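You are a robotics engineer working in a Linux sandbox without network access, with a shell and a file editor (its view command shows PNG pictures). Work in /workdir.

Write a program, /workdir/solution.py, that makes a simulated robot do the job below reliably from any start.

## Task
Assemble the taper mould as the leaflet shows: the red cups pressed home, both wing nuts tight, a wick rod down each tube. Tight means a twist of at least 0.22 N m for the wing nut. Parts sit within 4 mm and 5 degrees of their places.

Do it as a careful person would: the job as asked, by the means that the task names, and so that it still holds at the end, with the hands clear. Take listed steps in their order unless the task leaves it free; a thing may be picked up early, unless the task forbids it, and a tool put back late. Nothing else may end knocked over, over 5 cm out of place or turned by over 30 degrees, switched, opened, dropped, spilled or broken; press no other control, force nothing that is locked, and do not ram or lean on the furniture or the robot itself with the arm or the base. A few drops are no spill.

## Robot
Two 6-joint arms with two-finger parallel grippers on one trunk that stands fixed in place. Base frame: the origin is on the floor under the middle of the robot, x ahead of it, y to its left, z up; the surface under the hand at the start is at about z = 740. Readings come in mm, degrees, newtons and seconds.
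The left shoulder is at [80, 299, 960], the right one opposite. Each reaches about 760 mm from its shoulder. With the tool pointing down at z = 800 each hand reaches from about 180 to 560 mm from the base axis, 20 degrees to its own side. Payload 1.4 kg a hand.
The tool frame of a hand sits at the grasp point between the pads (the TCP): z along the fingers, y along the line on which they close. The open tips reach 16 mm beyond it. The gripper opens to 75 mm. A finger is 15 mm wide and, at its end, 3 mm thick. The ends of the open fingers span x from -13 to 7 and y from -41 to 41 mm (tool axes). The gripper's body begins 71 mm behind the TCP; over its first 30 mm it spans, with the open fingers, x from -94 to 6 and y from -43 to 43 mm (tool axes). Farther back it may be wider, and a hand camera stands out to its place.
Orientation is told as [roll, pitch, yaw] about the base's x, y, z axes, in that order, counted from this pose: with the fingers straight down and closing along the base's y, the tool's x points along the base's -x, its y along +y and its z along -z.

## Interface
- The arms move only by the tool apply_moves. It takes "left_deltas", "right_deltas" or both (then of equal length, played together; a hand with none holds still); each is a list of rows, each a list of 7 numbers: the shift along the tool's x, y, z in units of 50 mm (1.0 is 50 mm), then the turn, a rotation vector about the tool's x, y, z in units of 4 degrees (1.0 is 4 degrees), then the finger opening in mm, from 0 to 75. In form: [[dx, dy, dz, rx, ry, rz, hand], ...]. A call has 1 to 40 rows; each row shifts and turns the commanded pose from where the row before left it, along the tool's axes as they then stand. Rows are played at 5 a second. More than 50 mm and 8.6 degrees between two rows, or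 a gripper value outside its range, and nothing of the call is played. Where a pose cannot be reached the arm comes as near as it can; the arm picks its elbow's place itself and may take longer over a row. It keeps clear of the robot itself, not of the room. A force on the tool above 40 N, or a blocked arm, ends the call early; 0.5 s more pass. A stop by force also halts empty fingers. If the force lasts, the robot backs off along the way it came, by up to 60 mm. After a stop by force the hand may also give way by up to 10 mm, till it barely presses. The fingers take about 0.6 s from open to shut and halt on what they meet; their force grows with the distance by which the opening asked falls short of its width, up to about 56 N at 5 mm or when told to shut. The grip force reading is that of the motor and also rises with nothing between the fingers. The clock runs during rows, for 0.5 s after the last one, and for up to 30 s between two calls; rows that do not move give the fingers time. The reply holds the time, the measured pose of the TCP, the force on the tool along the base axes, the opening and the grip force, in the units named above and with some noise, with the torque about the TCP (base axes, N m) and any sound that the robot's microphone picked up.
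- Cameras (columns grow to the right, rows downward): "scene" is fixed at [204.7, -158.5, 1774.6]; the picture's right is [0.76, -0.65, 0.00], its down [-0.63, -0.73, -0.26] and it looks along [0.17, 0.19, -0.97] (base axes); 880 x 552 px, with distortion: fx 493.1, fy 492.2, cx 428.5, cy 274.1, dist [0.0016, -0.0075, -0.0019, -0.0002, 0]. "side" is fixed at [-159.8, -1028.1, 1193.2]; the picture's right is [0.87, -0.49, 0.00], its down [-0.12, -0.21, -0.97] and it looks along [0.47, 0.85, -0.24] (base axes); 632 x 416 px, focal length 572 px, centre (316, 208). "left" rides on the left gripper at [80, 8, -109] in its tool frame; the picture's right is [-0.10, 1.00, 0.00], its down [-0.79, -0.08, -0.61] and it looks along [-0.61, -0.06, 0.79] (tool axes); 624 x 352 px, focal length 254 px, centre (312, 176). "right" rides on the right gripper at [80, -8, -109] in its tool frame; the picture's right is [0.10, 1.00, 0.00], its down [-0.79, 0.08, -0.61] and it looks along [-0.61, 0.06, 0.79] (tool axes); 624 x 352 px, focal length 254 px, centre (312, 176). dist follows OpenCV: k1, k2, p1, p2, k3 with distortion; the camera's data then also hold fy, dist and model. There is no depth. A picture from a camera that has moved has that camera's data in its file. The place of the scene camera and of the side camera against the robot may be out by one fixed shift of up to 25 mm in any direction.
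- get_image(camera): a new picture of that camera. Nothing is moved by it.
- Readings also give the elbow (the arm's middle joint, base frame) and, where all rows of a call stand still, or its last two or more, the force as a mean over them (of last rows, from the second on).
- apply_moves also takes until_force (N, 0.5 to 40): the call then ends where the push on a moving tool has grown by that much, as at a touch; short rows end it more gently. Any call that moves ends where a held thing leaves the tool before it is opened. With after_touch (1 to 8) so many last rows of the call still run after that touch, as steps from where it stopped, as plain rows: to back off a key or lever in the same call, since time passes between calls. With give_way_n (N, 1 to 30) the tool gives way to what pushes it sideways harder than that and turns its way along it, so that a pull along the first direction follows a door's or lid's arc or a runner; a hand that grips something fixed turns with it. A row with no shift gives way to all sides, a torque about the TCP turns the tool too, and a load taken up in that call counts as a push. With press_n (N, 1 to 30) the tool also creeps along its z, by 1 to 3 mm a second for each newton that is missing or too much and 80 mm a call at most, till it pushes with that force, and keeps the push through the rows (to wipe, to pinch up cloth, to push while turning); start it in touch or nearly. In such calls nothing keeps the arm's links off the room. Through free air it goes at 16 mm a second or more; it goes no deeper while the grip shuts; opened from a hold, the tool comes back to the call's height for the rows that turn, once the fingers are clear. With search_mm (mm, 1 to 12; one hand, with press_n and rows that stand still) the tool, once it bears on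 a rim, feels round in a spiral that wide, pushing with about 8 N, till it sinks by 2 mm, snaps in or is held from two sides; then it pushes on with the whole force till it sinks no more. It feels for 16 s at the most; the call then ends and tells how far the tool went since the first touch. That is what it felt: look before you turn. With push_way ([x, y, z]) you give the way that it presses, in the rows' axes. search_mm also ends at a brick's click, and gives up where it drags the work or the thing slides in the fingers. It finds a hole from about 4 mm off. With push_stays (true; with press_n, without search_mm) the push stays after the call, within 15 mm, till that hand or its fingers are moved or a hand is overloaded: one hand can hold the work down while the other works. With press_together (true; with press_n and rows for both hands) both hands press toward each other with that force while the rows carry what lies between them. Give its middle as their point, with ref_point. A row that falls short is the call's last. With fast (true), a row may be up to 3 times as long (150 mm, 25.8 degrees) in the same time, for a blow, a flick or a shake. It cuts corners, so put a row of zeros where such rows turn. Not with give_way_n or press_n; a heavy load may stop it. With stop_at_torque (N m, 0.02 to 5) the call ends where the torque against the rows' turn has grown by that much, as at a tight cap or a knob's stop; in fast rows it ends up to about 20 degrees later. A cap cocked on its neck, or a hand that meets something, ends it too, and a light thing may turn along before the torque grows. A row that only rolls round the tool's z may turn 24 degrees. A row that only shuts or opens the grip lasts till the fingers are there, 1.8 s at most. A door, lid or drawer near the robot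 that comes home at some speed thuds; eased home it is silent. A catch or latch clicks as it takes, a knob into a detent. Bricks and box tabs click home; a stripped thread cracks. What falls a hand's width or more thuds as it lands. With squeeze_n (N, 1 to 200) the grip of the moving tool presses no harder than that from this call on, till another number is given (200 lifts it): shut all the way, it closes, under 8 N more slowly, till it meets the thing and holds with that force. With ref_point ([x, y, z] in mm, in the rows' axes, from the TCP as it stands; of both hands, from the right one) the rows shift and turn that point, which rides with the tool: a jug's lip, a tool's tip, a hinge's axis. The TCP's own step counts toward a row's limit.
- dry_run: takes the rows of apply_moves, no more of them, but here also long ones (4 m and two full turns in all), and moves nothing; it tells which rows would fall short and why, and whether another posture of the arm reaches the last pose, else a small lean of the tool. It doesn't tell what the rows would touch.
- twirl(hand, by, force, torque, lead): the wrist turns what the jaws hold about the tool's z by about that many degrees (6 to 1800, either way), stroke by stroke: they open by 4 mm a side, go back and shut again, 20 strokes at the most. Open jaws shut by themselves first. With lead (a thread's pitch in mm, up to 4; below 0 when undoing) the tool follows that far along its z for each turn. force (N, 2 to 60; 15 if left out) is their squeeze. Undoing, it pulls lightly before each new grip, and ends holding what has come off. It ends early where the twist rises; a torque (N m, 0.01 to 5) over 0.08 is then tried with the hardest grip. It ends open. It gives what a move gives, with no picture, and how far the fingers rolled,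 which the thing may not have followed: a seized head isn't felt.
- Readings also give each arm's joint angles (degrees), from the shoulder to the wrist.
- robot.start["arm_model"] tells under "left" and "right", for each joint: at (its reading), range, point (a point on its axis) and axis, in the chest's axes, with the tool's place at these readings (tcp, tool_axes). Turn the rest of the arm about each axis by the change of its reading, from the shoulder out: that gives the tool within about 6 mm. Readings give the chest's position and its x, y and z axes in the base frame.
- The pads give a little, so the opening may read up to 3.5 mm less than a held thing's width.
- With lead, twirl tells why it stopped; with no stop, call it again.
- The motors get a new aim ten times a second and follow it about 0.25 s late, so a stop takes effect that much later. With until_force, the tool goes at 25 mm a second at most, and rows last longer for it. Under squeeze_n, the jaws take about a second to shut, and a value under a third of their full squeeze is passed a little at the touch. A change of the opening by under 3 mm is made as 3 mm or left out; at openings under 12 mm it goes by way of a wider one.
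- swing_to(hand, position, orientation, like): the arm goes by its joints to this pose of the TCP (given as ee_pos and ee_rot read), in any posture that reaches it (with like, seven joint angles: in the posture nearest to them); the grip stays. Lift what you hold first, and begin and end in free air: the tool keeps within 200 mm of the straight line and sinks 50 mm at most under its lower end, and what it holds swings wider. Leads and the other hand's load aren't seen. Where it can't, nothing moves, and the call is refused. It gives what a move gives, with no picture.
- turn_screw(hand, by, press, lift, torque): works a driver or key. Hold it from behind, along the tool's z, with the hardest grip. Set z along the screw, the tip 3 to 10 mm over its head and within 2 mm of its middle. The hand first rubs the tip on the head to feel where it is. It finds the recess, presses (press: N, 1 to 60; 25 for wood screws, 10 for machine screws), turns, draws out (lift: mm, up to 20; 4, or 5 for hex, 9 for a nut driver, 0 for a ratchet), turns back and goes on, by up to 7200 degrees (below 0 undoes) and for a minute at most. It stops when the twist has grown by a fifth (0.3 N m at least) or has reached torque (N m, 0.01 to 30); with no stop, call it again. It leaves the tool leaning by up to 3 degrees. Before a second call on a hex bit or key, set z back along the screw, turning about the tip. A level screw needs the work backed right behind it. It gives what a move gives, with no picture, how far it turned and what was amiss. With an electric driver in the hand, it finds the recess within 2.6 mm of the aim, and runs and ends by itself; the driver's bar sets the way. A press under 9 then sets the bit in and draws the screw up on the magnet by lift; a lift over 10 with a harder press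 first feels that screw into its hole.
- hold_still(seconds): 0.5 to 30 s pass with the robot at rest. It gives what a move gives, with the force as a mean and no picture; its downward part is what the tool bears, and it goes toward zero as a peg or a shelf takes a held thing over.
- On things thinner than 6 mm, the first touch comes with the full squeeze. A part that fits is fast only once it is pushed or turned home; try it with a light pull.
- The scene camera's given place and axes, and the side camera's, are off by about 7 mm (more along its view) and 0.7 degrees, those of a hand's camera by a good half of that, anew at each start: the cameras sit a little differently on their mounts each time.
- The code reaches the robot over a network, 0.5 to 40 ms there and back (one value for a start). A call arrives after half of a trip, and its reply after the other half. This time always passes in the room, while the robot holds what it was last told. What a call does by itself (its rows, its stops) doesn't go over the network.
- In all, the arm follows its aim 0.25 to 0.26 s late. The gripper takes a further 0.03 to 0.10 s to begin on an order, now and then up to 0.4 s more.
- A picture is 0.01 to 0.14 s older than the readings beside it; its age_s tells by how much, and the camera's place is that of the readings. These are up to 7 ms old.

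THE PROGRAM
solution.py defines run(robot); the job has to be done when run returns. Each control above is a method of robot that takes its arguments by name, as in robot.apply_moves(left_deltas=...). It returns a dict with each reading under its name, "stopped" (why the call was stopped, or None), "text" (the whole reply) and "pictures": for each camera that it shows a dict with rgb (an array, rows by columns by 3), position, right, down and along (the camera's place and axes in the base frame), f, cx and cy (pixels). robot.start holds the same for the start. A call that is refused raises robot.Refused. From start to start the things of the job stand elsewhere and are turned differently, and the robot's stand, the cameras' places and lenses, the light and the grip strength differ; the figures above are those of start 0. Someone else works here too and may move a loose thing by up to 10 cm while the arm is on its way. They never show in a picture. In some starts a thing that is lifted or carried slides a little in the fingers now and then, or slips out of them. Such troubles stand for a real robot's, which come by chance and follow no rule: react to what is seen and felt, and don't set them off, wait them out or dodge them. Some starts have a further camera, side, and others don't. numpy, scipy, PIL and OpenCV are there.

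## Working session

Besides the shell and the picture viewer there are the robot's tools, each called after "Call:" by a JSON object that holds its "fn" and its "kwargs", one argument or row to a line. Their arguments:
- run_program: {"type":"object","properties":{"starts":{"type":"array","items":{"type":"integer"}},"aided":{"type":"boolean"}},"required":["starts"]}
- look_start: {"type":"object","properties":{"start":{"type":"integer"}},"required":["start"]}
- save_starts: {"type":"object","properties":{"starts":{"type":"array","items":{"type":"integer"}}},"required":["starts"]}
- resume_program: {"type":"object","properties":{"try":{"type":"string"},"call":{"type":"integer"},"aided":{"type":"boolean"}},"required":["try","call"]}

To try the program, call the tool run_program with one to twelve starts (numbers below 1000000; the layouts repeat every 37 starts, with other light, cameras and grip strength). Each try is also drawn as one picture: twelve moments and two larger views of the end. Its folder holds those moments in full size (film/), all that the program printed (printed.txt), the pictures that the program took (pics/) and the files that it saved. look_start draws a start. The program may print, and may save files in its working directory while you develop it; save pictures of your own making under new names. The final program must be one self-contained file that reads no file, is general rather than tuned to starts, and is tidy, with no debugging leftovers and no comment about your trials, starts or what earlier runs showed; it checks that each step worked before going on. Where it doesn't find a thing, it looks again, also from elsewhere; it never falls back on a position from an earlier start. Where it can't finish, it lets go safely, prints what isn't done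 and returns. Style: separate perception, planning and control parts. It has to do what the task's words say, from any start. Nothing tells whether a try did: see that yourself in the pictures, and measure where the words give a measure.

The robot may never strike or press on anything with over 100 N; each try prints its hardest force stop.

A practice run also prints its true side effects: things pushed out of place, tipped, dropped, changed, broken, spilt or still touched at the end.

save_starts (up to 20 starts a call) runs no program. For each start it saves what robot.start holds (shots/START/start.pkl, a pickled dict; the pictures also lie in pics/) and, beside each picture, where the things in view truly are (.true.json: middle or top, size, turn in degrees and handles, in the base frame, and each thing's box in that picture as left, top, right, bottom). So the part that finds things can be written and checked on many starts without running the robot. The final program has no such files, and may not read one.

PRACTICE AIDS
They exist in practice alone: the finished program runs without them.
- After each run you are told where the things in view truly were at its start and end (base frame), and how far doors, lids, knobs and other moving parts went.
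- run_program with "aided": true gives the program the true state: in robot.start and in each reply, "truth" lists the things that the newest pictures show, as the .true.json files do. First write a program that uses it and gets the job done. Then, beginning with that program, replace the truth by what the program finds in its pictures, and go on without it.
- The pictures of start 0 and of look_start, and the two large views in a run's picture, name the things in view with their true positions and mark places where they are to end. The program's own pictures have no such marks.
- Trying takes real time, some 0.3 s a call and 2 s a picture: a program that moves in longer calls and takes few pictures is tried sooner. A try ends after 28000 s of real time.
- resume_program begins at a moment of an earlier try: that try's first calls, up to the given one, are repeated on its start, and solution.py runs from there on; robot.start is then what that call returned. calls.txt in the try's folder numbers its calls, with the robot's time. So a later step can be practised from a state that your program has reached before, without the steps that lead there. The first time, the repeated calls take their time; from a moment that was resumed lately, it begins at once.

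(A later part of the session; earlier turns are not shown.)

```bash
cd /workdir; sed -n 274,340p dev/src/f_parts.py; cat dev/lg.sh; cat dev/hv.py | head -50; cat dev/vw.py | head -40; cat dev/pm.py | head -40
```

```text
    angles = np.stack(grid(np.arange(0, 360, 2.0), np.arange(66, 140, 4.0), (0, 90)))
    angles = angles[:, np.argsort(-rate_wires(rods(*angles)))[:60]]
    for steps in (grid([0], [0], range(0, 180, 30)), grid((-1, 0, 1), (-2, 0, 2), (-15, 0, 15))):
        angles = (angles[:, :, None] + np.array(steps)[:, None]).reshape(3, -1)
        angles = angles[:, np.argsort(-rate(rods(*angles)))[:12]]
    return rods(*angles)[0]


def search_pose(kind, views, eye, ray, screens, random, rests=None):
    """The pose, on the ground and near a ray, at which a part suits the colours in the views best.

    With rests, only poses in which one of these directions of the part points up are tried.
    """
    def rate(frames):
        scores = sum(patch.weight * patch.scores(frames) for patch in patches)
        for patch in patches * (kind is CUP):
            step, shown = hollowness(patch.view, frames)
            scores += 20 * patch.weight * step * np.maximum(shown, 0) * (axis_of(frames)[:, 2] > 0.5)
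        middles = carry(frames, kind.middle)
        unlikely = 0.08 * np.minimum(unrest(kind, frames) / (12 * DEG), 1) + 0.01 * (middles[:, 2] - ground(middles))
        return scores - abs(scores) * unlikely

    if kind is ROD:
        return search_rod(views, eye, ray, screens)
    rough = eye + ray * (MAT_TOP + 5 - eye[2]) / ray[2]
    any_way = rests is None and (kind is NUT or (kind is CUP and not level_around(kind, rough)))
    rests = kind.rests[kind is TUBE:] if rests is None else rests
    frames = onto_ray(kind, attitudes(kind, rests, any_way), eye, ray)
    middle = np.median(carry(frames, kind.middle), 0)
    patches = [Patch(view, kind, middle, screens) for view in views]
    scores = rate(frames)
    for size in (1.0, 0.8, 0.6, 0.4, 0.25):
        kept = np.argsort(-scores)[:int(4 + 20 * size ** 2)]
        parents = frames[np.resize(kept, 120)]
        steps = random.normal(size=(120, 6)) * size * np.r_[4, 4, 0, np.full(3, min(10, 220 / kind.radius) * DEG)]
        steps[:, 3:5] *= any_way * (random.random((120, 1)) < 0.6)
        children = nudged(parents, steps)
        children = shifted(children, steps[:, :3] + carry(parents, kind.middle) - carry(children, kind.middle))
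        children = lowered(kind, children)
        frames, scores = np.r_[frames[kept], children], np.r_[scores[kept], rate(children)]
    return frames[scores.argmax()]


def turn_top_up(part):
    """Makes the open end of a cup, or the upper end of a tube, its top."""
    votes = axis_of(part.frame)[2] + 0.1
    if part.kind is CUP:
        findings = [(*hollowness(view, part.frame[None]), view.scale(part.middle)) for view in part.views]
        seen = sum((2 * step[0] - 1) * shown[0] * scale ** 2 for step, shown, scale in findings)
        votes = 1e-3 * votes + (seen if abs(seen) > part.assurance else part.assurance)
        part.assurance = min(abs(votes), 1.0)
    part.frame = part.frame @ pose(about(EX, np.pi * (part.kind.round and votes < 0)))


def part_edges(view, kind, frame):
    """The edges that a part with this pose shows in a view."""
    pieces = [carry(frame, piece) for piece in kind.pieces]
    end = np.sign(axis_of(frame) @ (pos(view.camera) - pos(frame)))
    upper = frame if end > 0 else frame @ pose(about(EX, np.pi))
    facing = abs(unit(pos(view.camera) - carry(upper, kind.vertices[:, 2].max() * EZ)) @ axis_of(frame)) > 0.3
    edges = [silhouette_edges(view, pieces[:kind.stout], MIRROR if kind is TUBE else kind.colour)]
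    if kind is CUP and end > 0 and facing:
        edges.append(moved_edges(frame, circle_edges(15 * EZ, CUP_BORE, HOLE_IN_WOOD)))
    if kind is TUBE and facing:
        rims = np.r_[circle_edges(41 * EZ, 12, BRIGHT, 32), circle_edges(41 * EZ, 10.2, -np.array(BRIGHT), 32)]
        edges = edges * int(abs(axis_of(frame)[2]) < 0.5) + [moved_edges(upper, rims)]
    if kind is ROD and axis_of(frame)[2] < 0.9:
#!/bin/bash
# lg.sh run from to [pattern]
grep -E "${4:-sunk|pressed|settled|INTERR|!!|PUT|TAKE|let go|held|Error}" /workdir/runs/$1/log.txt | sed -E 's/cpu[0-9.]+ //; s/ M \[[^]]*\]//; s/ tyaw -?[0-9]+//; s/ n=[0-9]+//; s/ +/ /g; s/\[ /[/g' | awk -v a=$2 -v b=$3 '$1>=a && $1<=b' | cut -c1-${W:-165}
"""show held views: hv.py run n n n"""
from harness import *
def heldview(w,fit=True,scale=2):
    im=cv2.resize(w.rgb,None,fx=scale,fy=scale,interpolation=cv2.INTER_CUBIC)
    if w.hold:
        kind,grip=w.hold; c=copy.copy(w); c.camera=w.seat
        e=part_edges(c,kind,invert(grip)); e=e[~c.behind(e[:,0],bounds(finger_pieces(w.width)+HAND_BODY))]
        for a in ((c.project(e[:,0])+.5)*scale).astype(int): cv2.circle(im,tuple(a.tolist()),1,(0,255,255),-1)
    return im
def grid_sheet(ims,n,name='/workdir/tmp/a.png'):
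    ims=list(ims)
    while len(ims)%n: ims.append(ims[0]*0)
    cv2.imwrite(name,np.vstack([np.hstack(ims[i:i+n]) for i in range(0,len(ims),n)])[...,::-1])
if __name__=='__main__':
    ims=[]
    for a in sys.argv[1:]:
        if not a.isdigit(): run=a; continue
        w=load_view(f'/workdir/runs/{run}/views/{int(a):03d}.pkl'); im=heldview(w)[160:560,424:824].copy(); cv2.putText(im,a,(2,14),0,.5,(255,255,0)); ims.append(im)
    grid_sheet(ims,min(4,len(ims)))
"""vw.py run n n ... [colour]: whole views, with the likeness mask"""
from harness import *
from hv import grid_sheet
ims=[]; col=None
for a in sys.argv[1:]:
    if a in('BLUE','BRASS','RED','BRIGHT'): col=globals()[a]; continue
    if not a.isdigit(): run=a; continue
    w=load_view(f'/workdir/runs/{run}/views/{int(a):03d}.pkl'); im=w.rgb.copy(); cv2.putText(im,a,(2,14),0,.5,(255,255,0)); ims.append(im)
    if col is not None:
        m=(w.rgb//2).copy(); m[likeness(w,col)>0]=(255,0,255); m[w.free==0]//=2; ims.append(m)
grid_sheet(ims,2)
import sys,glob,cv2,numpy as np
run=sys.argv[1]; pat=sys.argv[2]; a=int(sys.argv[3]); n=int(sys.argv[4])
fs=[f for f in sorted(glob.glob(f'/workdir/runs/{run}/pics/*{pat}.png'),key=lambda f:int(f.split('/')[-1].split('_')[0])) if int(f.split('/')[-1].split('_')[0])>=a][:n]
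ims=[]
for f in fs:
    im=cv2.resize(cv2.imread(f),(624,352)); cv2.putText(im,f.split('/')[-1],(5,20),0,0.6,(0,255,255),2); ims.append(im)
while len(ims)%3: ims.append(ims[0]*0)
cv2.imwrite('/workdir/tmp/a.png',np.vstack([np.hstack(ims[i:i+3]) for i in range(0,len(ims),3)]))
```

```bash
cd /workdir; cat dev/src/i_plans.py
```

```text
# ======================================================================================================
# Planning: grips and moves
# ======================================================================================================

ENTRY = {CUP: 15.0, TUBE: 18.0, PLATE: 31.0, NUT: 16.0, ROD: 103.0}  # from where a part is lowered into its place
FINGER_ROOM, RELEASE_ROOM = 8.0, 5.0  # between each open finger and the part
ROOMS = ((FINGER_ROOM, 0.0), (FINGER_ROOM / 2, LAST_RESORT))  # for taking a part, with their costs
REGRIP_COST = 8.0
ROD_FALL = 6.0  # how far a rod may drop into its tube when it is let go
# For turning, a nut is held by its hub, with the tool tipped so that the wrist stays over the stud.
HUB_GRIP = pose(about(EY, -15 * DEG) @ FINGERS_DOWN, 1.5 * EZ) @ pose(position=(-1, 0, -13.5))
SWEEP, WING_ROOM = 95 * DEG, 52.0


@dataclass
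class Grips:
    """Ways to hold a part: the tool's poses in the part's frame, and how poor each is."""

    tools: np.ndarray
    costs: np.ndarray

    def __getitem__(self, chosen):
        return Grips(self.tools[chosen], self.costs[chosen])


def make_grips(*families):
    """Each family: the turns about the part's z, x and y, the points taken and the pads' points, with costs."""
    tools, costs = [], []
    for spin, skew, tilt_range, points, pads in families:
        tilts = np.arange(*tilt_range, 7.5) * DEG
        turned = about(EZ, spin * DEG) @ about(EX, skew * DEG) @ about(EY, tilts) @ FINGERS_DOWN
        for *point, point_cost in points:
            for x, z, pad_cost in pads:
                tools.append(pose(turned, point) @ pose(position=(-x, 0, -z)))
                costs += [point_cost + pad_cost + abs(skew) / 10] * len(turned)
    return Grips(np.concatenate(tools), np.array(costs))


ALL_ROUND = (-180, 180)
TIP_PADS = [(-1, 10, 0), (-0.5, 12, 0.6), (-7, 7.5, 0.3), (-6, 10, 1.0), (2.5, 12.5, 1.2)]
EDGE_PADS = [(4.3, 14.2, 2.5), (1, 13.8, 2), (-3.8, 12.4, 2)]  # for a flag that lies flat
PLATE_POINTS = [(x, 0, 0, (x / 75) ** 2) for x in range(-120, 121, 30)]
# With one finger in a hole, a hand that has to lean far over still gets a good hold of the plate, by the web beside it.
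PLATE_WEB = 14.0
WEB_POINTS = [(x, side * (22 - PLATE_WEB / 2), 0, 1 + (x / 50) ** 2) for x in SOCKETS for side in (1, -1)]
GRIPS = {
    CUP: make_grips((0, 0, ALL_ROUND, [(0, 0, 5, 0), (0, 0, 9, 0.3)], [(-1, 10, 0.2), (-3, 6, 0), (-1, 12.5, 1.5)])),
    TUBE: make_grips((0, 0, ALL_ROUND, [(0, 0, 25, 0), (0, 0, 8, 0.5)], [(-1, 9, 0.6), (-3, 3, 0), (-1, 12, 1.8)])),
    PLATE: make_grips(*[(0, skew, (-30, 31), PLATE_POINTS, [(-2, 7, 0.3), (-4, 1, 0)]) for skew in (0, 14, -14)],
                      (0, 0, (-30, 31), PLATE_POINTS, [(-1, 12, 1), (0, 13.3, 2)]),
                      *[(0, skew, (-30, 8), WEB_POINTS, [(-1.5, 8, 0), (-0.5, 10.5, 1)]) for skew in (26, -26)],
                      *[(0, skew, (-30, 8), WEB_POINTS, [(-1, 10.5, 2), (0, 12.5, 4)]) for skew in (0, 14, -14)]),
    NUT: make_grips((0, 0, ALL_ROUND, [(0, 0, 0.5, 0)], TIP_PADS[:2]),
                    (90, 0, ALL_ROUND, [(0, 0, 8.1, 1)], [(-2, 7, 0)])),
    ROD: make_grips((0, 0, ALL_ROUND, [(0, 0, 3, 0)], [(-1, 9, 0)]),
                    (90, 0, ALL_ROUND, [(0, 0, 0, 1)], TIP_PADS[:3] + EDGE_PADS)),
}


def tool_attitudes(yaw, skew, tilt):
    """The tool's orientations for angles in degrees: its heading, then how it leans along its y and its x."""
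    return about(EZ, yaw * DEG) @ about(EX, skew * DEG) @ about(EY, tilt * DEG) @ FINGERS_DOWN


def pinches(part, any_way):
    """Grips across a squat part or a rod's flag as it lies: along its x, or from any side."""
    yaw, skew, tilt = (grid(range(0, 360, 15), (0, -12, 12, -24, 24), range(-48, 49, 12)) if any_way
                       else grid((0, 180), [0], range(-48, 49, 4)))
    rotations = tool_attitudes(yaw + yaw_of(part.frame) / DEG + 90, skew, tilt)
    points, closing = carry(part.frame, part.kind.body), rotations[..., 1]
    spans = closing @ points.T
    ends = np.stack([np.exp((sign * spans - (sign * spans).max(1, keepdims=True)) / 0.7) for sign in (1, -1)], 1)
    contacts = ends @ points / ends.sum(-1, keepdims=True)
    opposed = angle_between(contacts[:, 0] - contacts[:, 1], closing) < 28 * DEG
    contacts = np.where(opposed[:, None, None], contacts, points.mean(0) if part.kind is ROD else part.middle)
    lowest = np.take_along_axis(contacts, contacts[..., 2:].argmin(1)[:, None], 1)[:, 0]
    lowest += closing * ((spans.max(1) + spans.min(1)) / 2 - (lowest * closing).sum(1))[:, None]
    sideways = np.arange(-10, 11, 2.0)[:, None, None] * unit(np.cross(closing, EZ))
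    tools = shifted(pose(rotations, lowest) @ pose(position=(2, 0, -7)), sideways)
    clearances = tip_clearance(tools, np.ptp(spans, axis=1) + 2 * FINGER_ROOM)
    tools = shifted(tools, np.maximum(1 - clearances, 0)[..., None] * EZ)
    edges = faces(FINGER_PAD[:, ::2])
    margins = -(carry(invert(tools), contacts)[..., ::2] @ edges[:, :2].T + edges[:, 2]).max(-1).max(-1)
    best = (np.minimum(margins, 4) - 0.01 * norm(sideways)).argmax(0), np.arange(len(yaw))
    costs = 3.0 * ~opposed + abs(np.sin(yaw * DEG)) + np.maximum(2.5 - margins[best], 0) ** 2 / 2
    off_wire = (abs(closing @ axis_of(part.frame)) < 0.8) | (part.kind is not ROD)
    return Grips(invert(part.frame) @ tools[best], costs)[(margins[best] > -0.5) & off_wire]


def tip_clearance(tools, openings):
    """How high the fingertips stay over the ground as they open this wide."""
    sides = (np.asarray(openings)[..., None] / 2 + 3) * np.array([-1, -0.5, 0.5, 1])
    points = (carry(tools, FINGER_PAD)[..., None, :, :] + sides[..., None, None] * tools[..., None, None, :3, 1])
    return (points[..., 2] - ground(points)).min((-1, -2))


def widths(kind, tools):
    """How wide a part is between the fingers, for poses of the tool in its frame."""
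    by_web = (kind is PLATE) & (abs(carry(tools, 10 * EZ)[..., 1]) > 9)
    return np.where(by_web, PLATE_WEB, np.ptp(tools[..., :3, 1] @ kind.body.T, axis=-1))


def displaced(grip, meant, actual):
    """The grip that results from another tool pose than was meant; the fingers centre the part and square it."""
    return grip @ nudged(np.eye(4), difference(invert(meant) @ actual, np.eye(4)) * (1, 0, 1, 0, 1, 0))


@dataclass
class Taking:
    """A plan to take a part, with the cost of all that follows from it."""

    cost: float = np.inf
    side: str = None
    part: Part = None
    tool: np.ndarray = None
    grip: np.ndarray = None  # the tool's pose in the part's frame once the fingers have shut
    room: float = FINGER_ROOM

    @property
    def opening(self):
        return widths(self.part.kind, invert(self.part.frame) @ self.tool) + 2 * self.room


@dataclass
class Putting:
    """A plan to put a held part into a place, or down somewhere; for good, or for a new grip."""

    cost: float = np.inf
    goal: np.ndarray = None
    place: int = None
    for_good: bool = False


@dataclass
class Turning:
    """A plan to turn a nut. The hand rolls round an axis that leans toward its shoulder as far as it has to."""

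    cost: float = np.inf
    side: str = None
    azimuth: float = 0.0
    lean: float = 0.0

    @property
    def attitude(self):
        return about(EZ, self.azimuth) @ about(EY, -self.lean)

    def tools(self, centre, rolls):
        return pose(self.attitude @ about(EZ, rolls), centre) @ HUB_GRIP

    def roll(self, tool):
        return yaw_of(self.attitude.T @ rot(tool @ invert(HUB_GRIP)))

    def first_roll(self, nut):
        """The roll farthest back at which the wings lie between the fingers."""
        return SWEEP - (SWEEP + self.azimuth - yaw_of(nut.frame)) % np.pi


def spins(kind, free=False):
    """The turns about a part's z that make no difference."""
    return pose(about(EZ, np.arange(0, 360, 15 if kind.round or free else 180) * DEG))


def lift_height(part):
    """How far a part has to be lifted straight up before it can be carried off."""
    if stands(part, ROD):
        return ENTRY[ROD] if abs(part.frame[1, 3]) < BASE[:, 1].max() else RACK[:, 2].max() - MAT_TOP + 7
    return 30.0


def cheapest(plans):
    return min(plans, key=lambda plan: plan.cost)


class Planner:
    """Chooses the arm, the grip and the way of each move."""

    def __init__(self, workspace, models):
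        self.workspace, self.models = workspace, models
        self.used_rests = []  # those of the part that is being worked on; none is used twice

    def obstacles(self, but=None):
        """All but one part. Once the guide plate is on, it and the tubes are as firm as a floor."""
        parts = [part for part in self.workspace.parts if part is not but]
        firm = [part for part in parts if part.place is not None and part.kind in (PLATE, TUBE)
                and self.workspace.mounted(PLATE)]
        room = [self.workspace.platform + np.sign(PLATFORM - PLATFORM.mean(0)) * 12] + (self.workspace.leaflet or [])
        return Obstacles([piece for part in parts if part not in firm for piece in part.pieces] + FIXTURES + room,
                         FLOORS + [part.pieces[0] for part in firm])

    def rate(self, side, tools, openings, rise, obstacles, costs, keep=3, target=None):
        """For a table of tool poses, the cheapest of each column that can be reached from straight above.

        The hand has to be clear of the obstacles whether open or shut, and of the target while it is open.
        Gives the costs and the rows.
        """
        model, shape = self.models[side], tools.shape[:2]
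        costs = np.where(slant(tools) < 62 * DEG, costs + np.zeros(shape), np.inf)
        live = np.isfinite(costs)
        joints = np.zeros((3, *shape, 6))
        joints[:, live] = model.solve(shifted(tools[live], np.array([0, 0.4, 1])[:, None, None] * rise * EZ))[0]
        costs[live] += strain(model, joints[0, live]) + strain(model, joints[2, live]) / 2 + joints[0, live, 5] ** 2 / 5
        openings = openings + np.zeros(shape)
        checked = ~np.isfinite(costs) | (openings > WIDE_OPEN)
        costs[checked] = np.inf
        for _ in range(4):
            rank = np.argsort(np.argsort(np.where(checked, np.inf, costs), 0), 0)
            due = ~checked & (rank < keep) & (costs < np.where(checked, costs, np.inf).min(0) - 0.2)
            if due.any():
                wide = arm_balls(model, joints[:, due], openings[due])
                shut = arm_balls(model, joints[:2, due], np.maximum(openings[due] - 2.3 * FINGER_ROOM, 0))
                gaps = obstacles.gaps(np.r_[wide, shut], at_work=True).min(0)
                costs[due] += crowding(gaps if target is None else np.minimum(gaps, target.gaps(wide).min(0)))
                checked |= due
        costs[~checked] = np.inf
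        return costs.min(0), costs.argmin(0)

    def takings(self, side, part, grips, obstacles):
        """The cost of taking a part with each grip, and the tool's poses for it.

        Either end of a lying tube may become its top. The fingers may come askew to the flag of a standing rod;
        they turn it as they shut.
        """
        kind, frame = part.kind, part.frame
        if kind.round and part.tilt > 3 * DEG:
            frame = pose(about(EZ, np.arctan2(frame[1, 2], frame[0, 2])) @ about(EY, part.tilt), pos(frame))
        turns = spins(kind, free=stands(part, ROD)) if grips is GRIPS[kind] else (invert(frame) @ part.frame)[None]
        if kind is TUBE and not stands(part, TUBE):
            turns = np.r_[turns, turns @ pose(about(EX, np.pi))]
        tools = (frame @ turns)[:, None] @ grips.tools
        skew = np.arcsin(abs(tools[..., 2, 1]).clip(0, 1))
        costs = np.where(skew < 40 * DEG, (skew / (25 * DEG)) ** 2 + (slant(tools) / (45 * DEG)) ** 2, np.inf)
        if stands(part, ROD):
            askew = abs(turns[:, 1, :1]) * np.where(abs(grips.tools[:, 1, 1]) > 0.5, 1, 10)
            costs += np.where(askew < 0.8, 2 * askew ** 2, np.inf)
        sizes, best = widths(kind, turns[:, None] @ grips.tools), (np.full(len(grips.costs), np.inf), 0)
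        target = None if kind is PLATE else Obstacles(part.pieces, [])
        for room, penalty in ROOMS:
            if best[0].min() > LAST_RESORT:
                rated = self.rate(side, tools, sizes + 2 * room, lift_height(part), obstacles,
                                  costs + grips.costs + penalty, target=target)
                best = np.minimum(best[0], rated[0]), np.where(rated[0] < best[0], rated[1], best[1])
        return best[0], tools[best[1], np.arange(len(grips.costs))]

    def fittings(self, side, kind, place, grips, obstacles):
        """The cost of putting a part into its place with each grip, and the part's poses for it."""
        goals = PLACES[kind][place] @ spins(kind, free=kind is NUT)
        tools = goals[:, None] @ grips.tools
        costs = (slant(tools) / (25 * DEG if kind in (CUP, NUT) else 35 * DEG)) ** 2
        costs += (norm(pos(grips.tools)[:, :2]) / 28) ** 2 * (kind is PLATE)
        costs[slant(tools) > (33 if kind is NUT else 53) * DEG] = np.inf
        openings = widths(kind, grips.tools) + 2 * RELEASE_ROOM
        tools = shifted(tools, ROD_FALL * (kind is ROD) * EZ)
        costs, rows = self.rate(side, tools, openings, max(ENTRY[kind], 25), obstacles, costs)
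        return costs, goals[rows]

    def spots(self, part):
        """Free places on the mat to put a part down at: some that both arms reach, and some handy for each."""
        x, y = grid(np.arange(-120, 141, 15.0), np.arange(-270, 281, 15.0))
        places = np.c_[x, y]
        boxes = bounds(self.workspace.pieces(part) + FIXTURES + [BASE] + RESTS)[..., :2]
        room = norm(np.maximum(boxes[:, 0] - places[:, None], places[:, None] - boxes[:, 1]).clip(0)).min(1)
        room = room - min(part.kind.radius, 25)
        costs = np.where(room > 8, 4 * np.maximum(1 - room / 45, 0) ** 2, np.inf)
        reaches = np.array([norm(places - pos(model.shoulder())[:2]) for model in self.models.values()])
        chosen = []
        for awkwardness in [reaches.max(0), abs(reaches[0] - 400), abs(reaches[1] - 400)] * 3:
            best = np.argmin(costs + awkwardness / 50)
            if np.isfinite(costs[best]):
                chosen.append(np.r_[places[best], MAT_TOP])
                costs[norm(places - places[best]) < 40] = np.inf
        return chosen

    def has_room(self, part, frames):
        balls = np.pad(carry(frames, part.kind.wires), ((0, 0), (0, 0), (0, 1)))
        return Obstacles(self.workspace.pieces(part) + FIXTURES, []).gaps(balls) > 8

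    def rests(self, part):
        """Groups of poses in which a part could wait for a new grip, the most useful first."""
        def free(frames):
            used = np.array(self.used_rests + [part.frame])[:, None]
            again = (norm(pos(frames) - pos(used)) < 20) & (angle_between(axis_of(frames), axis_of(used)) < 25 * DEG)
            return frames[self.has_room(part, frames) & ~again.any(0)]

        kind = part.kind
        if kind is ROD:
            yield [PLACES[ROD][place] for place in self.workspace.free_places(ROD)]
        spots = self.spots(part)
        for rotation in [swing(up, EZ) for up in kind.rests[:2]] * bool(spots):
            yaws = np.arange(12) * 150 if rotation[2, 2] < 0.99 else [0] if kind.round else (0, 90, 45, 135)
            frames = np.array([pose(about(EZ, yaw * DEG) @ rotation, spot) for spot in spots for yaw in yaws])
            frames = lowered(kind, shifted(frames, -rot(frames) @ kind.middle))
            yield free(frames[(ground(carry(frames, kind.wires)) == MAT_TOP).all(1)])

    def settings(self, side, kind, rest, grips, obstacles):
        """The cost of putting a part down with each grip so that it comes to a rest, and its poses for it.

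        A squat part may be let go tipped, and the plate on a long edge; they right themselves. A rod may wait in a
        tube turned in any way.
        """
        in_tube = stands(Part(kind, rest), ROD)
        turns = spins(kind, free=in_tube)
        frames, tips = (rest @ turns)[:, None], np.array([0, 10, 19, 26, 32, 37])[:, None, None] * DEG
        if kind in (TUBE, ROD) or (kind is CUP and axis_of(rest)[2] < 0.9):
            tips = tips[:1]
        tools = frames @ grips.tools
        tippings = unit(np.cross(axis_of(tools), -EZ)) * np.minimum(tips, slant(tools))[..., None]
        rotations = turn(tippings @ np.outer(rest[:3, 0], rest[:3, 0]) if kind is PLATE else tippings) @ rot(frames)
        positions = carry(rest, kind.middle) - rotations @ kind.middle
        positions[..., 2] = carry(rest, kind.vertices)[:, 2].min() - (rotations[..., 2, :] @ kind.vertices.T).min(-1)
        goals = pose(rotations, positions).reshape(-1, len(grips.costs), 4, 4)
        tools = goals @ grips.tools
        costs = np.repeat((tips[:, 0] / (17 * DEG)) ** 2, len(turns), 0) + (slant(tools) / (45 * DEG)) ** 2
        openings = widths(kind, grips.tools) + 2 * RELEASE_ROOM
        falls = np.maximum(1 - tip_clearance(tools, openings), 0)
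        goals = shifted(goals, falls[..., None] * EZ)
        tools = shifted(goals @ grips.tools, ROD_FALL * in_tube * EZ)
        costs = np.where((abs(tools[..., 2, 1]) < 0.6) & (falls < 8), costs + (falls / 2.5) ** 2, np.inf)
        costs, rows = self.rate(side, tools, openings, lift_height(Part(kind, rest)), obstacles, costs, keep=5)
        return costs, goals[rows, np.arange(len(rows))]

    def finishes(self, side, kind, grips, obstacles):
        """For each grip, the best way straight into a free place.

        Rods fill the tube farthest from the rack first. A tube that has drawn a cup out goes back to that socket.
        """
        parked = [place for place, part in self.workspace.mounted(kind).items()
                  if part.slack and (kind is ROD or part.doubts)]
        free = sorted(self.workspace.free_places(kind) + parked * (self.workspace.held is None))
        urgent = [place for place, cup in self.workspace.mounted(CUP).items() if cup.slack and place in free]
        options = [(*self.fittings(side, kind, place, grips, obstacles), place)
                   for place in (free[-1:] if kind is ROD else urgent or free)]
        return [cheapest(Putting(costs[i], goals[i], place, True) for costs, goals, place in options)
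                for i in range(len(grips.costs))]

    def prospect(self, part, obstacles, finish_costs):
        """The cost of going on with a part that waits somewhere, by the better arm."""
        pinched = part.kind is NUT and part.tilt > 30 * DEG
        grips = pinches(part, False) if pinched else GRIPS[part.kind]
        awry = slant(grips.tools) / DEG
        righting = np.where(awry < (86 if pinched else 76), 4 + (np.maximum(awry - 55, 0) / 12) ** 2, 2 * REGRIP_COST)
        righting += LAST_RESORT * (part.kind is ROD)
        return min((self.takings(side, part, grips, obstacles)[0]
                    + np.minimum(np.inf if pinched else finish_costs[side], REGRIP_COST + righting)).min()
                   for side in self.models)

    def detours(self, side, part, grips, obstacles, finish_costs):
        """For each grip, the best way to put a part down so that either arm can go on from there."""
        kind, best = part.kind, [Putting()] * len(grips.costs)
        for rests in self.rests(part):
            found = 0
            for rest in rests:
                costs, goals = self.settings(side, kind, rest, grips, obstacles)
                if np.isfinite(costs).any():
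                    waiting = Part(kind, rest)
                    prospect = min(self.prospect(waiting, obstacles, finish_costs), 2 * LAST_RESORT)
                    place = next((i for i, frame in enumerate(PLACES[kind]) if frame is rest), None)
                    best = [cheapest([old, Putting(REGRIP_COST + cost + prospect, goal, place)])
                            for old, cost, goal in zip(best, costs, goals)]
                    found += prospect < REGRIP_COST + (4 if axis_of(rest)[2] > 0.9 else 8)
                    if found > 2:
                        return best
            if found:
                break
        return best

    def finish_costs(self, kind, obstacles):
        """For each side and grip, the cost of getting a held part into its place; a rod may wait in a tube first."""
        costs, waits = {}, [PLACES[ROD][place] for place in self.workspace.free_places(ROD) if kind is ROD]
        for side in self.models:
            direct = [putting.cost for putting in self.finishes(side, kind, GRIPS[kind], obstacles)]
            later = [REGRIP_COST + 2 + self.settings(side, kind, wait, GRIPS[kind], obstacles)[0] for wait in waits]
            costs[side] = np.min([direct] + later, 0)
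        return costs

    def plan_taking(self, parts, sides=SIDES):
        """The best way to take one of these parts of a kind: for its place if that can be, else for a detour."""
        kind, obstacles = parts[0].kind, {part: self.obstacles(but=part) for part in parts}
        finish_costs, best = self.finish_costs(kind, obstacles[parts[0]]), Taking()
        for any_way in (False, True)[:1 if kind in (TUBE, PLATE) or stands(parts[0], ROD) else 2]:
            options = []
            for part in parts:
                grips = pinches(part, any_way) if any_way or (kind is NUT and part.tilt > 30 * DEG) else GRIPS[kind]
                options += [(side, part, grips, *self.takings(side, part, grips, obstacles[part]))
                            for side in sides if len(grips.costs)]
            for side, part, grips, costs, tools in options:
                if grips is GRIPS[kind]:
                    totals = costs + finish_costs[side]
                    i = totals.argmin()
                    best = cheapest([best, Taking(totals[i], side, part, tools[i], grips.tools[i])])
            for side, part, grips, costs, tools in sorted(options, key=lambda option: option[3].min()):
                if best.cost > REGRIP_COST + costs.min() + 4:
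                    chosen = np.argsort(costs)[:min(70, np.isfinite(costs).sum())]
                    detours = self.detours(side, part, grips[chosen], obstacles[part], finish_costs)
                    best = cheapest([best] + [Taking(costs[i] + detour.cost, side, part, tools[i], grips.tools[i])
                                              for i, detour in zip(chosen, detours)])
            if best.cost < LAST_RESORT:
                break
        return best

    def revised(self, plan):
        """A plan to take a part, made to fit what the latest picture shows of it."""
        part, before = plan.part, plan.part.frame
        if part not in self.workspace.parts:
            raise Interrupted("the part isn't where it was")
        self.workspace.sharpen(part)
        change, ideal = difference(part.frame, before), part.frame @ invert(before) @ plan.tool
        tools = np.stack([ideal, pose(rot(plan.tool), pos(ideal))])[int(stands(part, ROD)):]
        rooms, penalties = np.array(ROOMS).T[..., None]
        costs, rows = self.rate(plan.side, np.stack([tools, tools]), plan.opening + 2 * (rooms - plan.room),
                                lift_height(part), self.obstacles(but=part), penalties)
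        slight = norm(change[:3]) < 2.5 and norm(change[3:]) < 8 * DEG
        worse = costs.min() > LAST_RESORT * (1 + plan.cost // LAST_RESORT)
        if norm(change[:3]) > 15 or norm(change[3:]) > 15 * DEG or (worse and not slight):
            raise Interrupted("the part lies otherwise than it seemed")
        chosen = 0 if costs[0] < costs[-1] + 0.5 else -1
        plan.tool, plan.room = tools[chosen], rooms[rows[chosen], 0]
        plan.grip = displaced(plan.grip, ideal, plan.tool)
        return plan

    def plan_turning(self, nut):
        obstacles, centre, plans = self.obstacles(but=nut), pos(PLACES[NUT][nut.place]) - 3 * EZ, []
        for side, model in self.models.items():
            x, y, _ = centre - pos(model.shoulder())
            for lean in np.arange(0, 17, 2) * DEG:
                plan = Turning(0.0, side, np.arctan2(y, x), lean)
                tools = plan.tools(centre, np.linspace(-SWEEP, SWEEP, 13))
                plan.cost = self.rate(side, tools[None], WING_ROOM, 15, obstacles, (lean / (8 * DEG)) ** 2)[0].max()
                plans.append(plan)
        return cheapest(plans)

    def viewpoint(self, point, poorness, screens, distances):
        """The side and the joints for a close look at a point; poorness rates the directions to the camera."""
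        *angles, distance = grid(range(0, 360, 15), (-25, 0, 25), range(-45, 46, 15), distances)
        rotations, obstacles, best = tool_attitudes(*angles), self.obstacles(), (2 * LAST_RESORT, None, None)
        for side in SIDES:
            seat = self.models[side].seat()
            tools = pose(rotations, point) @ pose(position=-carry(seat, distance[:, None] * (0, -0.1, 1)))
            eyes = pos(tools @ seat)
            costs = poorness(unit(eyes - point)) + 20 * screened(point, eyes, screens) + distance / 50
            costs += np.where(pos(tools)[:, 2] > point[2] + 30, (slant(tools) / (45 * DEG)) ** 2, np.inf)
            cost, row = self.rate(side, tools[:, None], WIDE_OPEN, 10, obstacles, costs[:, None], keep=20)
            best = min(best, (cost[0], side, self.models[side].solve(tools[row[0]])[0]), key=lambda entry: entry[0])
        return best[1:]

    def plan_pressing(self, part):
        """The most upright way to grip a part that sits in its place."""
        plans, grips = [], GRIPS[part.kind]
        for side in self.models:
            costs, tools = self.takings(side, part, grips, self.obstacles(but=part))
            costs += (slant(tools) / (15 * DEG)) ** 2
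            plans.append(Taking(costs.min(), side, part, tools[costs.argmin()], grips.tools[costs.argmin()]))
        return cheapest(plans)

    def plan_putting(self, side, part, grip, handicap=0.0):
        """The best way on with a part that is held with this pose of the tool in its frame.

        The handicap counts against putting it straight into its place.
        """
        grips, obstacles = Grips(grip[None], np.zeros(1)), self.obstacles(but=part)
        plans = self.finishes(side, part.kind, grips, obstacles)
        plans[0].cost += handicap
        if plans[0].cost > REGRIP_COST + 4:
            plans += self.detours(side, part, grips, obstacles, self.finish_costs(part.kind, obstacles))
        return cheapest(plans)

    def plan_riddance(self, side, part, grip):
        """The last resort for a held part: to be let go over a free spot, so that it falls and topples least."""
        kind, spots = part.kind, np.array(self.spots(part))
        rotations = tool_attitudes(*grid(range(0, 360, 15), (-25, 0, 25), range(-45, 46, 15)))[:, None] @ rot(grip).T
        goals = lowered(kind, pose(rotations, spots - rotations @ kind.middle).reshape(-1, 4, 4))
        opening = widths(kind, grip) + 2 * RELEASE_ROOM
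        goals = shifted(goals, np.maximum(3 - tip_clearance(goals @ grip, opening), 0)[:, None] * EZ)
        costs = ((carry(goals, kind.middle)[:, 2] - MAT_TOP) / 4 + unrest(kind, goals) / (30 * DEG)
                 + (slant(goals @ grip) / (45 * DEG)) ** 2 + LAST_RESORT * ~self.has_room(part, goals))
        cost, row = self.rate(side, (goals @ grip)[:, None], opening, 30, self.obstacles(but=part), costs[:, None], 60)
        return Putting(cost[0], goals[row[0] if np.isfinite(cost[0]) else costs.argmin()])
```

```bash
cd /workdir/dev; W=200 ./lg.sh 030_start123 125 235 '.' | head -150
```

```text
 125 248 look36 l 199/236 s1 m[-0.3 -0.1 -0. ]
 125 248 confirm cup yaw -45 ev 0.93 0.87 0.46 cup [0. 26. 782.] tilt 0 err [0. 0. 0.] ttilt 0
 125 248 checkpoint 125
 125 248 planned 5.6
 125 248 TAKE left cup [154.9 364.7 767.8] tilt 0 err [-0.1 -0.3 -0.2] ttilt 0 cost 5.6 slant 45 open 48
 131 256 LOOK FAILED
 131 256 revised cup [154.9 364.7 767.8] tilt 0 err [-0.1 -0.3 -0.2] ttilt 0
 136 259 LOOK FAILED
 136 259 revised cup [154.9 364.7 767.8] tilt 0 err [-0.1 -0.3 -0.2] ttilt 0
 139 265 settled [0.5 0.2 1.2] tcp [147.5 364.4 800.3] sl 45 F [-0.6 -0.5 0.1] w 48.4 g 0
 140 269 sunk [0.3 -1.5 1.4] tcp [147.4 362.7 783.6] sl 45 F [0.6 -0.1 0.6] w 48.4 g 0
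 141 271 took tcp [146.3 363.4 783.3] sl 45 F [1. -0.8 1.9] w 27.2 g 6
 145 273 LOOK FAILED
 146 274 checkpoint 146
 146 274 PUT 3 cost 3.9 [0. 78. 782.] slant 45
 148 279 look37 l 88/134 s4 m[0. 0.2 0.1] hf 56/86 s2 d[-1. -0.1 1.3 0.1 0.3 0. ] held cup [-1.2 77.3 801.2] tilt 0 err [-1.2 -0.7 0.2] ttilt 0
 150 284 settled [-0.1 0.1 0.4] tcp [-8.6 75.6 812.8] sl 45 F [-0.7 0.1 0.9] w 31.6 g 9
 151 284 look38 l 92/124 s2 m[-0. -0. -0.1] hf 66/86 s2 d[-0.5 0. 1.3 -0.1 -1.3 0.2] held cup [-0.1 77.9 797.4] tilt 0 err [-1.1 -0.1 0.4] ttilt 1
 152 288 sunk [2.2 -0.1 8. ] tcp [-6.7 75.6 805.3] sl 46 F [-1.1 0. 1.2] w 31.6 g 8
 153 296 stirred 2.0 1.4 tcp [-9.3 75.7 798.8] sl 45 F [1.1 -0.9 0.9] w 31.6 g 5
 154 298 sunk [-0.4 -0.5 1.3] tcp [-9. 75. 798.7] sl 45 F [-0.5 -0.1 0.2] w 31.6 g 5
 155 298 look39 l 67/103 s1 m[-0. 0.2 -0. ] hf 48/86 s0 d[-0.3 0. 0.4 0.1 0.5 -0.1] held cup [-0.6 77.4 783.3] tilt 1 err [-0.6 -0.6 0.3] ttilt 0
 156 299 let go cup [-0.6 77.4 783.3] tilt 1 err [-0.6 -0.6 0.3] ttilt 0 tcp [-8.6 75.4 798.6] sl 45 F [-0.3 0.7 0.6] w 41.7 g 0
 158 301 look40 l 79/131 s1 m[-0.1 -0.3 -0.1]
 158 301 confirm cup yaw 15 ev 0.87 0.89 0.53 cup [0. 78. 782.] tilt 0 err [0. 0. -1.] ttilt 0
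 158 301 checkpoint 158
 159 308 TAKE right cup [0. 78. 782.] tilt 0 err [0. 0. -1.] ttilt 0 cost 1.0 slant 0 open 48
 161 314 look41 r 114/172 s3 m[-0.5 -0.3 0.4]
 161 314 confirm cup yaw 15 ev 1.00 0.85 0.63 cup [0. 78. 782.] tilt 0 err [0. 0. -1.] ttilt 0
 161 314 revised cup [0. 78. 782.] tilt 0 err [0. 0. -1.] ttilt 0
 164 320 settled [-5.4 -1.6 -1.9] tcp [-5.9 77.6 811.1] sl 2 F [-0.6 -0.7 -0.5] w 47.9 g 0
 165 324 sunk [-4.2 -2.5 -3.4] tcp [-4.8 76.8 792.6] sl 2 F [0.4 0.5 1.9] w 47.9 g 0
 166 326 took tcp [0.1 79.5 793.7] sl 2 F [2.8 1. 1.2] w 31.9 g 5
 168 329 pushed 22 tcp [-1.7 80.5 794.4] sl 2 F [-2.9 -1.4 0. ] w 31.1 g 37
 169 332 pushed 28 tcp [-0.6 79.5 794.9] sl 2 F [0. 0.2 -0.9] w 31.1 g 37
 170 335 pushed 33 tcp [-1.1 80.9 798. ] sl 2 F [0. 0.2 0.1] w 31.1 g 37
 171 337 !! stopped in row 9 (right hand): the arm was blocked (hand on something outside); the commanded pose is now the measured one
 171 337 pushed 38 tcp [-4.6 79.1 779.2] sl 2 F [-2.6 -3.8 1.6] w 31.1 g 37
 171 337 pressed tcp [-4.6 79.1 779.2] sl 2 F [-2.6 -3.8 1.6] w 31.1 g 37
 172 341 !! stopped in row 17 (right hand): the arm was blocked (hand on something outside); the commanded pose is now the measured one
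 172 341 INTERR Trying again: stopped in row 17 (right hand): the arm was blocked (hand on something outside); the commanded pose is now the measured one.
 173 343 !! stopped in row 5 (right hand): the arm was blocked; the commanded pose is now the measured one
 174 344 !! stopped in row 7 (right hand): the arm was blocked; the commanded pose is now the measured one
 174 344 checkpoint 174
 174 344 PUT Nonew cost 9.1 [-120. 135. 768.] slant 2
 180 353 LOOK FAILED
 181 355 settled [0.3 -0.7 -1.9] tcp [-120.5 133.5 787.8] sl 1 F [0. 0.7 -0.7] w 31.1 g 37
 182 358 sunk [-0.1 0.8 2.2] tcp [-121. 135. 779.4] sl 2 F [0.4 -1. 3.4] w 31.1 g 36
 183 359 let go cup [-120.1 135.8 767.7] tilt 0 err [-0.1 1.8 -0.3] ttilt 0 tcp [-120.2 135.2 778.6] sl 2 F [0.6 0.8 1.6] w 42.0 g 0
 184 360 checkpoint 184
 184 360 planned 1.1
 184 360 TAKE right cup [-120.1 135.8 768. ] tilt 0 err [-0.1 1.8 0. ] ttilt 0 cost 1.1 slant 0 open 48
 186 363 look42 r 131/168 s8 m[-0.7 -0.7 0.2]
 186 363 revised cup [-118.8 135.1 767.9] tilt 0 err [1.2 1.1 -0.1] ttilt 0
 188 364 look43 r 84/118 s6 m[-0.8 -0. -0. ]
 188 364 revised cup [-118.6 135.3 767.8] tilt 0 err [1.4 1.3 -0.2] ttilt 0
 190 369 settled [-0.7 -0.2 -1.1] tcp [-120. 134.4 797.7] sl 0 F [-0.9 -0.4 0.1] w 47.9 g 0
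 191 372 sunk [0.1 1.5 1.8] tcp [-119.3 136.1 783.6] sl 0 F [-1.8 -2.3 0.9] w 47.9 g 0
 192 374 took tcp [-117.8 135.9 783.7] sl 0 F [-1.2 -0.8 0.1] w 26.9 g 8
 193 374 look44 r 81/113 s1 m[0. -0.2 0.1] hf 83/107 s6 d[-0.7 0.2 1.9 -0.1 -3.7 -0. ] held cup [-118.5 135.2 767.8] tilt 0 err [0.5 1.2 -0.2] ttilt 0
 194 376 checkpoint 194
 194 376 PUT 3 cost 0.8 [0. 78. 782.] slant 0
 195 379 !! stopped in row 9 (right hand): the held thing left the tool; the commanded pose is now the measured one
 195 379 INTERR Trying again: stopped in row 9 (right hand): the held thing left the tool; the commanded pose is now the measured one.
 196 381 LOSE cup [-89. 122.4 842.2] tilt 0
 197 382 checkpoint 197
 197 382 SEARCH cup
 200 389 LOSE tube [49. -5.5 794. ] tilt 0
 200 389 searched cup missing False
 200 389 planned 1.1
 200 389 TAKE right cup [-106.7 127.2 768. ] tilt 0 err [0.3 0.2 0. ] ttilt 0 cost 1.1 slant 0 open 48
 202 395 look45 r 134/161 s17 m[-0.9 -0.8 -0. ]
 202 395 revised cup [-106.9 127.6 767.9] tilt 0 err [0.1 0.6 -0.1] ttilt 0
 204 397 look46 r 93/122 s7 m[0.1 -0.7 0.4]
 204 397 revised cup [-106.9 127.9 767.8] tilt 0 err [0.1 0.9 -0.2] ttilt 0
 207 404 settled [-2.1 -1.3 -3.2] tcp [-109.5 125.8 795.6] sl 0 F [-0.5 -1.6 0.5] w 48.4 g 0
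 208 406 sunk [-0.6 -0. 0.7] tcp [-108.1 127. 782.5] sl 0 F [-0.4 -0.8 -1. ] w 48.4 g 0
 209 409 took tcp [-107.5 128.2 785. ] sl 0 F [-0.4 -0.5 -0.2] w 27.7 g 4
 210 409 look47 r 88/114 s4 m[0.4 -0.3 0. ] hf 83/106 s5 d[-0. 0.3 1.5 -0. -3.4 0.1] held cup [-107.3 128.3 767.8] tilt 0 err [0.7 1.3 -0.2] ttilt 1
 211 410 checkpoint 211
 211 410 PUT 3 cost 0.7 [0. 78. 782.] slant 0
 213 417 look48 r 123/175 s29 m[-1.9 -0.4 0. ] hf 63/110 s3 d[1.4 0.2 -0.1 -0.6 -1.9 0. ] held cup [-1.4 78.8 795.7] tilt 1 err [3.6 0.8 -1.3] ttilt 1
 217 426 settled [0.8 0.8 4.3] tcp [0.6 78.9 818.4] sl 1 F [0.4 0.2 -0.2] w 31.6 g 5
 218 426 look49 r 134/181 s16 m[-1.1 -0.3 0. ] hf 65/110 s3 d[1.8 0.1 -0.6 0. -1.6 -0. ] held cup [0.1 78.8 801.2] tilt 0 err [2.1 1.8 -0.8] ttilt 0
 222 434 settled [-2.9 -0.8 -4. ] tcp [-2.6 77.4 810.2] sl 1 F [-0.5 0.1 -0.4] w 31.6 g 6
 223 434 LOSE tube [56.5 104. 794. ] tilt 0
 223 434 look50 r 123/170 s7 m[-0.6 -0.1 -0.2] hf 70/110 s3 d[1.4 0.2 -0.2 -0.7 -1.9 0. ] held cup [-3.1 77.2 792.8] tilt 1 err [1.9 1.2 -0.2] ttilt 1
 224 438 sunk [1.1 0.5 1.6] tcp [0.9 78.7 800.8] sl 0 F [1.8 0.5 -0.4] w 31.6 g 6
 225 438 look51 r 127/166 s3 m[-0.5 -0.2 0. ] hf 71/107 s4 d[0.3 -0. 0.6 0.4 -3.5 -0.1] held cup [0.9 78.6 783.6] tilt 0 err [1.9 0.6 -0.4] ttilt 0
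 227 441 pushed 22 tcp [-0.4 79.6 799.7] sl 0 F [-2.1 0.1 0.3] w 31.1 g 37
 228 444 pushed 28 tcp [1.3 76.4 801.3] sl 0 F [-0.8 -0.4 -0.2] w 31.1 g 38
 229 446 pushed 33 tcp [0.5 80.5 802.8] sl 0 F [0.2 0.3 -0.7] w 31.1 g 37
 230 449 !! stopped in row 9 (right hand): the arm was blocked; the commanded pose is now the measured one heard: snap
 230 449 pushed 38 tcp [-4.7 78. 784.9] sl 1 F [-3.2 -2.2 1.5] w 31.1 g 38
 230 449 pressed tcp [-4.7 78. 784.9] sl 1 F [-3.2 -2.2 1.5] w 31.1 g 38
 231 450 let go cup [-4.9 77.9 767.7] tilt 1 err [-4.9 -0.1 -14.3] ttilt 0 tcp [-2.7 79.4 790. ] sl 0 F [-3.4 -2.1 1.8] w 42.0 g 0
 233 451 look52 r 125/187 s4 m[-0.6 -0.3 0. ]
 233 451 confirm cup yaw -60 ev 1.00 0.89 0.56 cup [0. 78. 782.] tilt 0 err [0. 0. 0.] ttilt 0
 233 451 checkpoint 233
 233 451 planned 0.5
 233 451 TAKE right tube [-144.8 230.2 793.7] tilt 0 err [0.2 0.2 -0.3] ttilt 0 cost 0.5 slant 7 open 40
```

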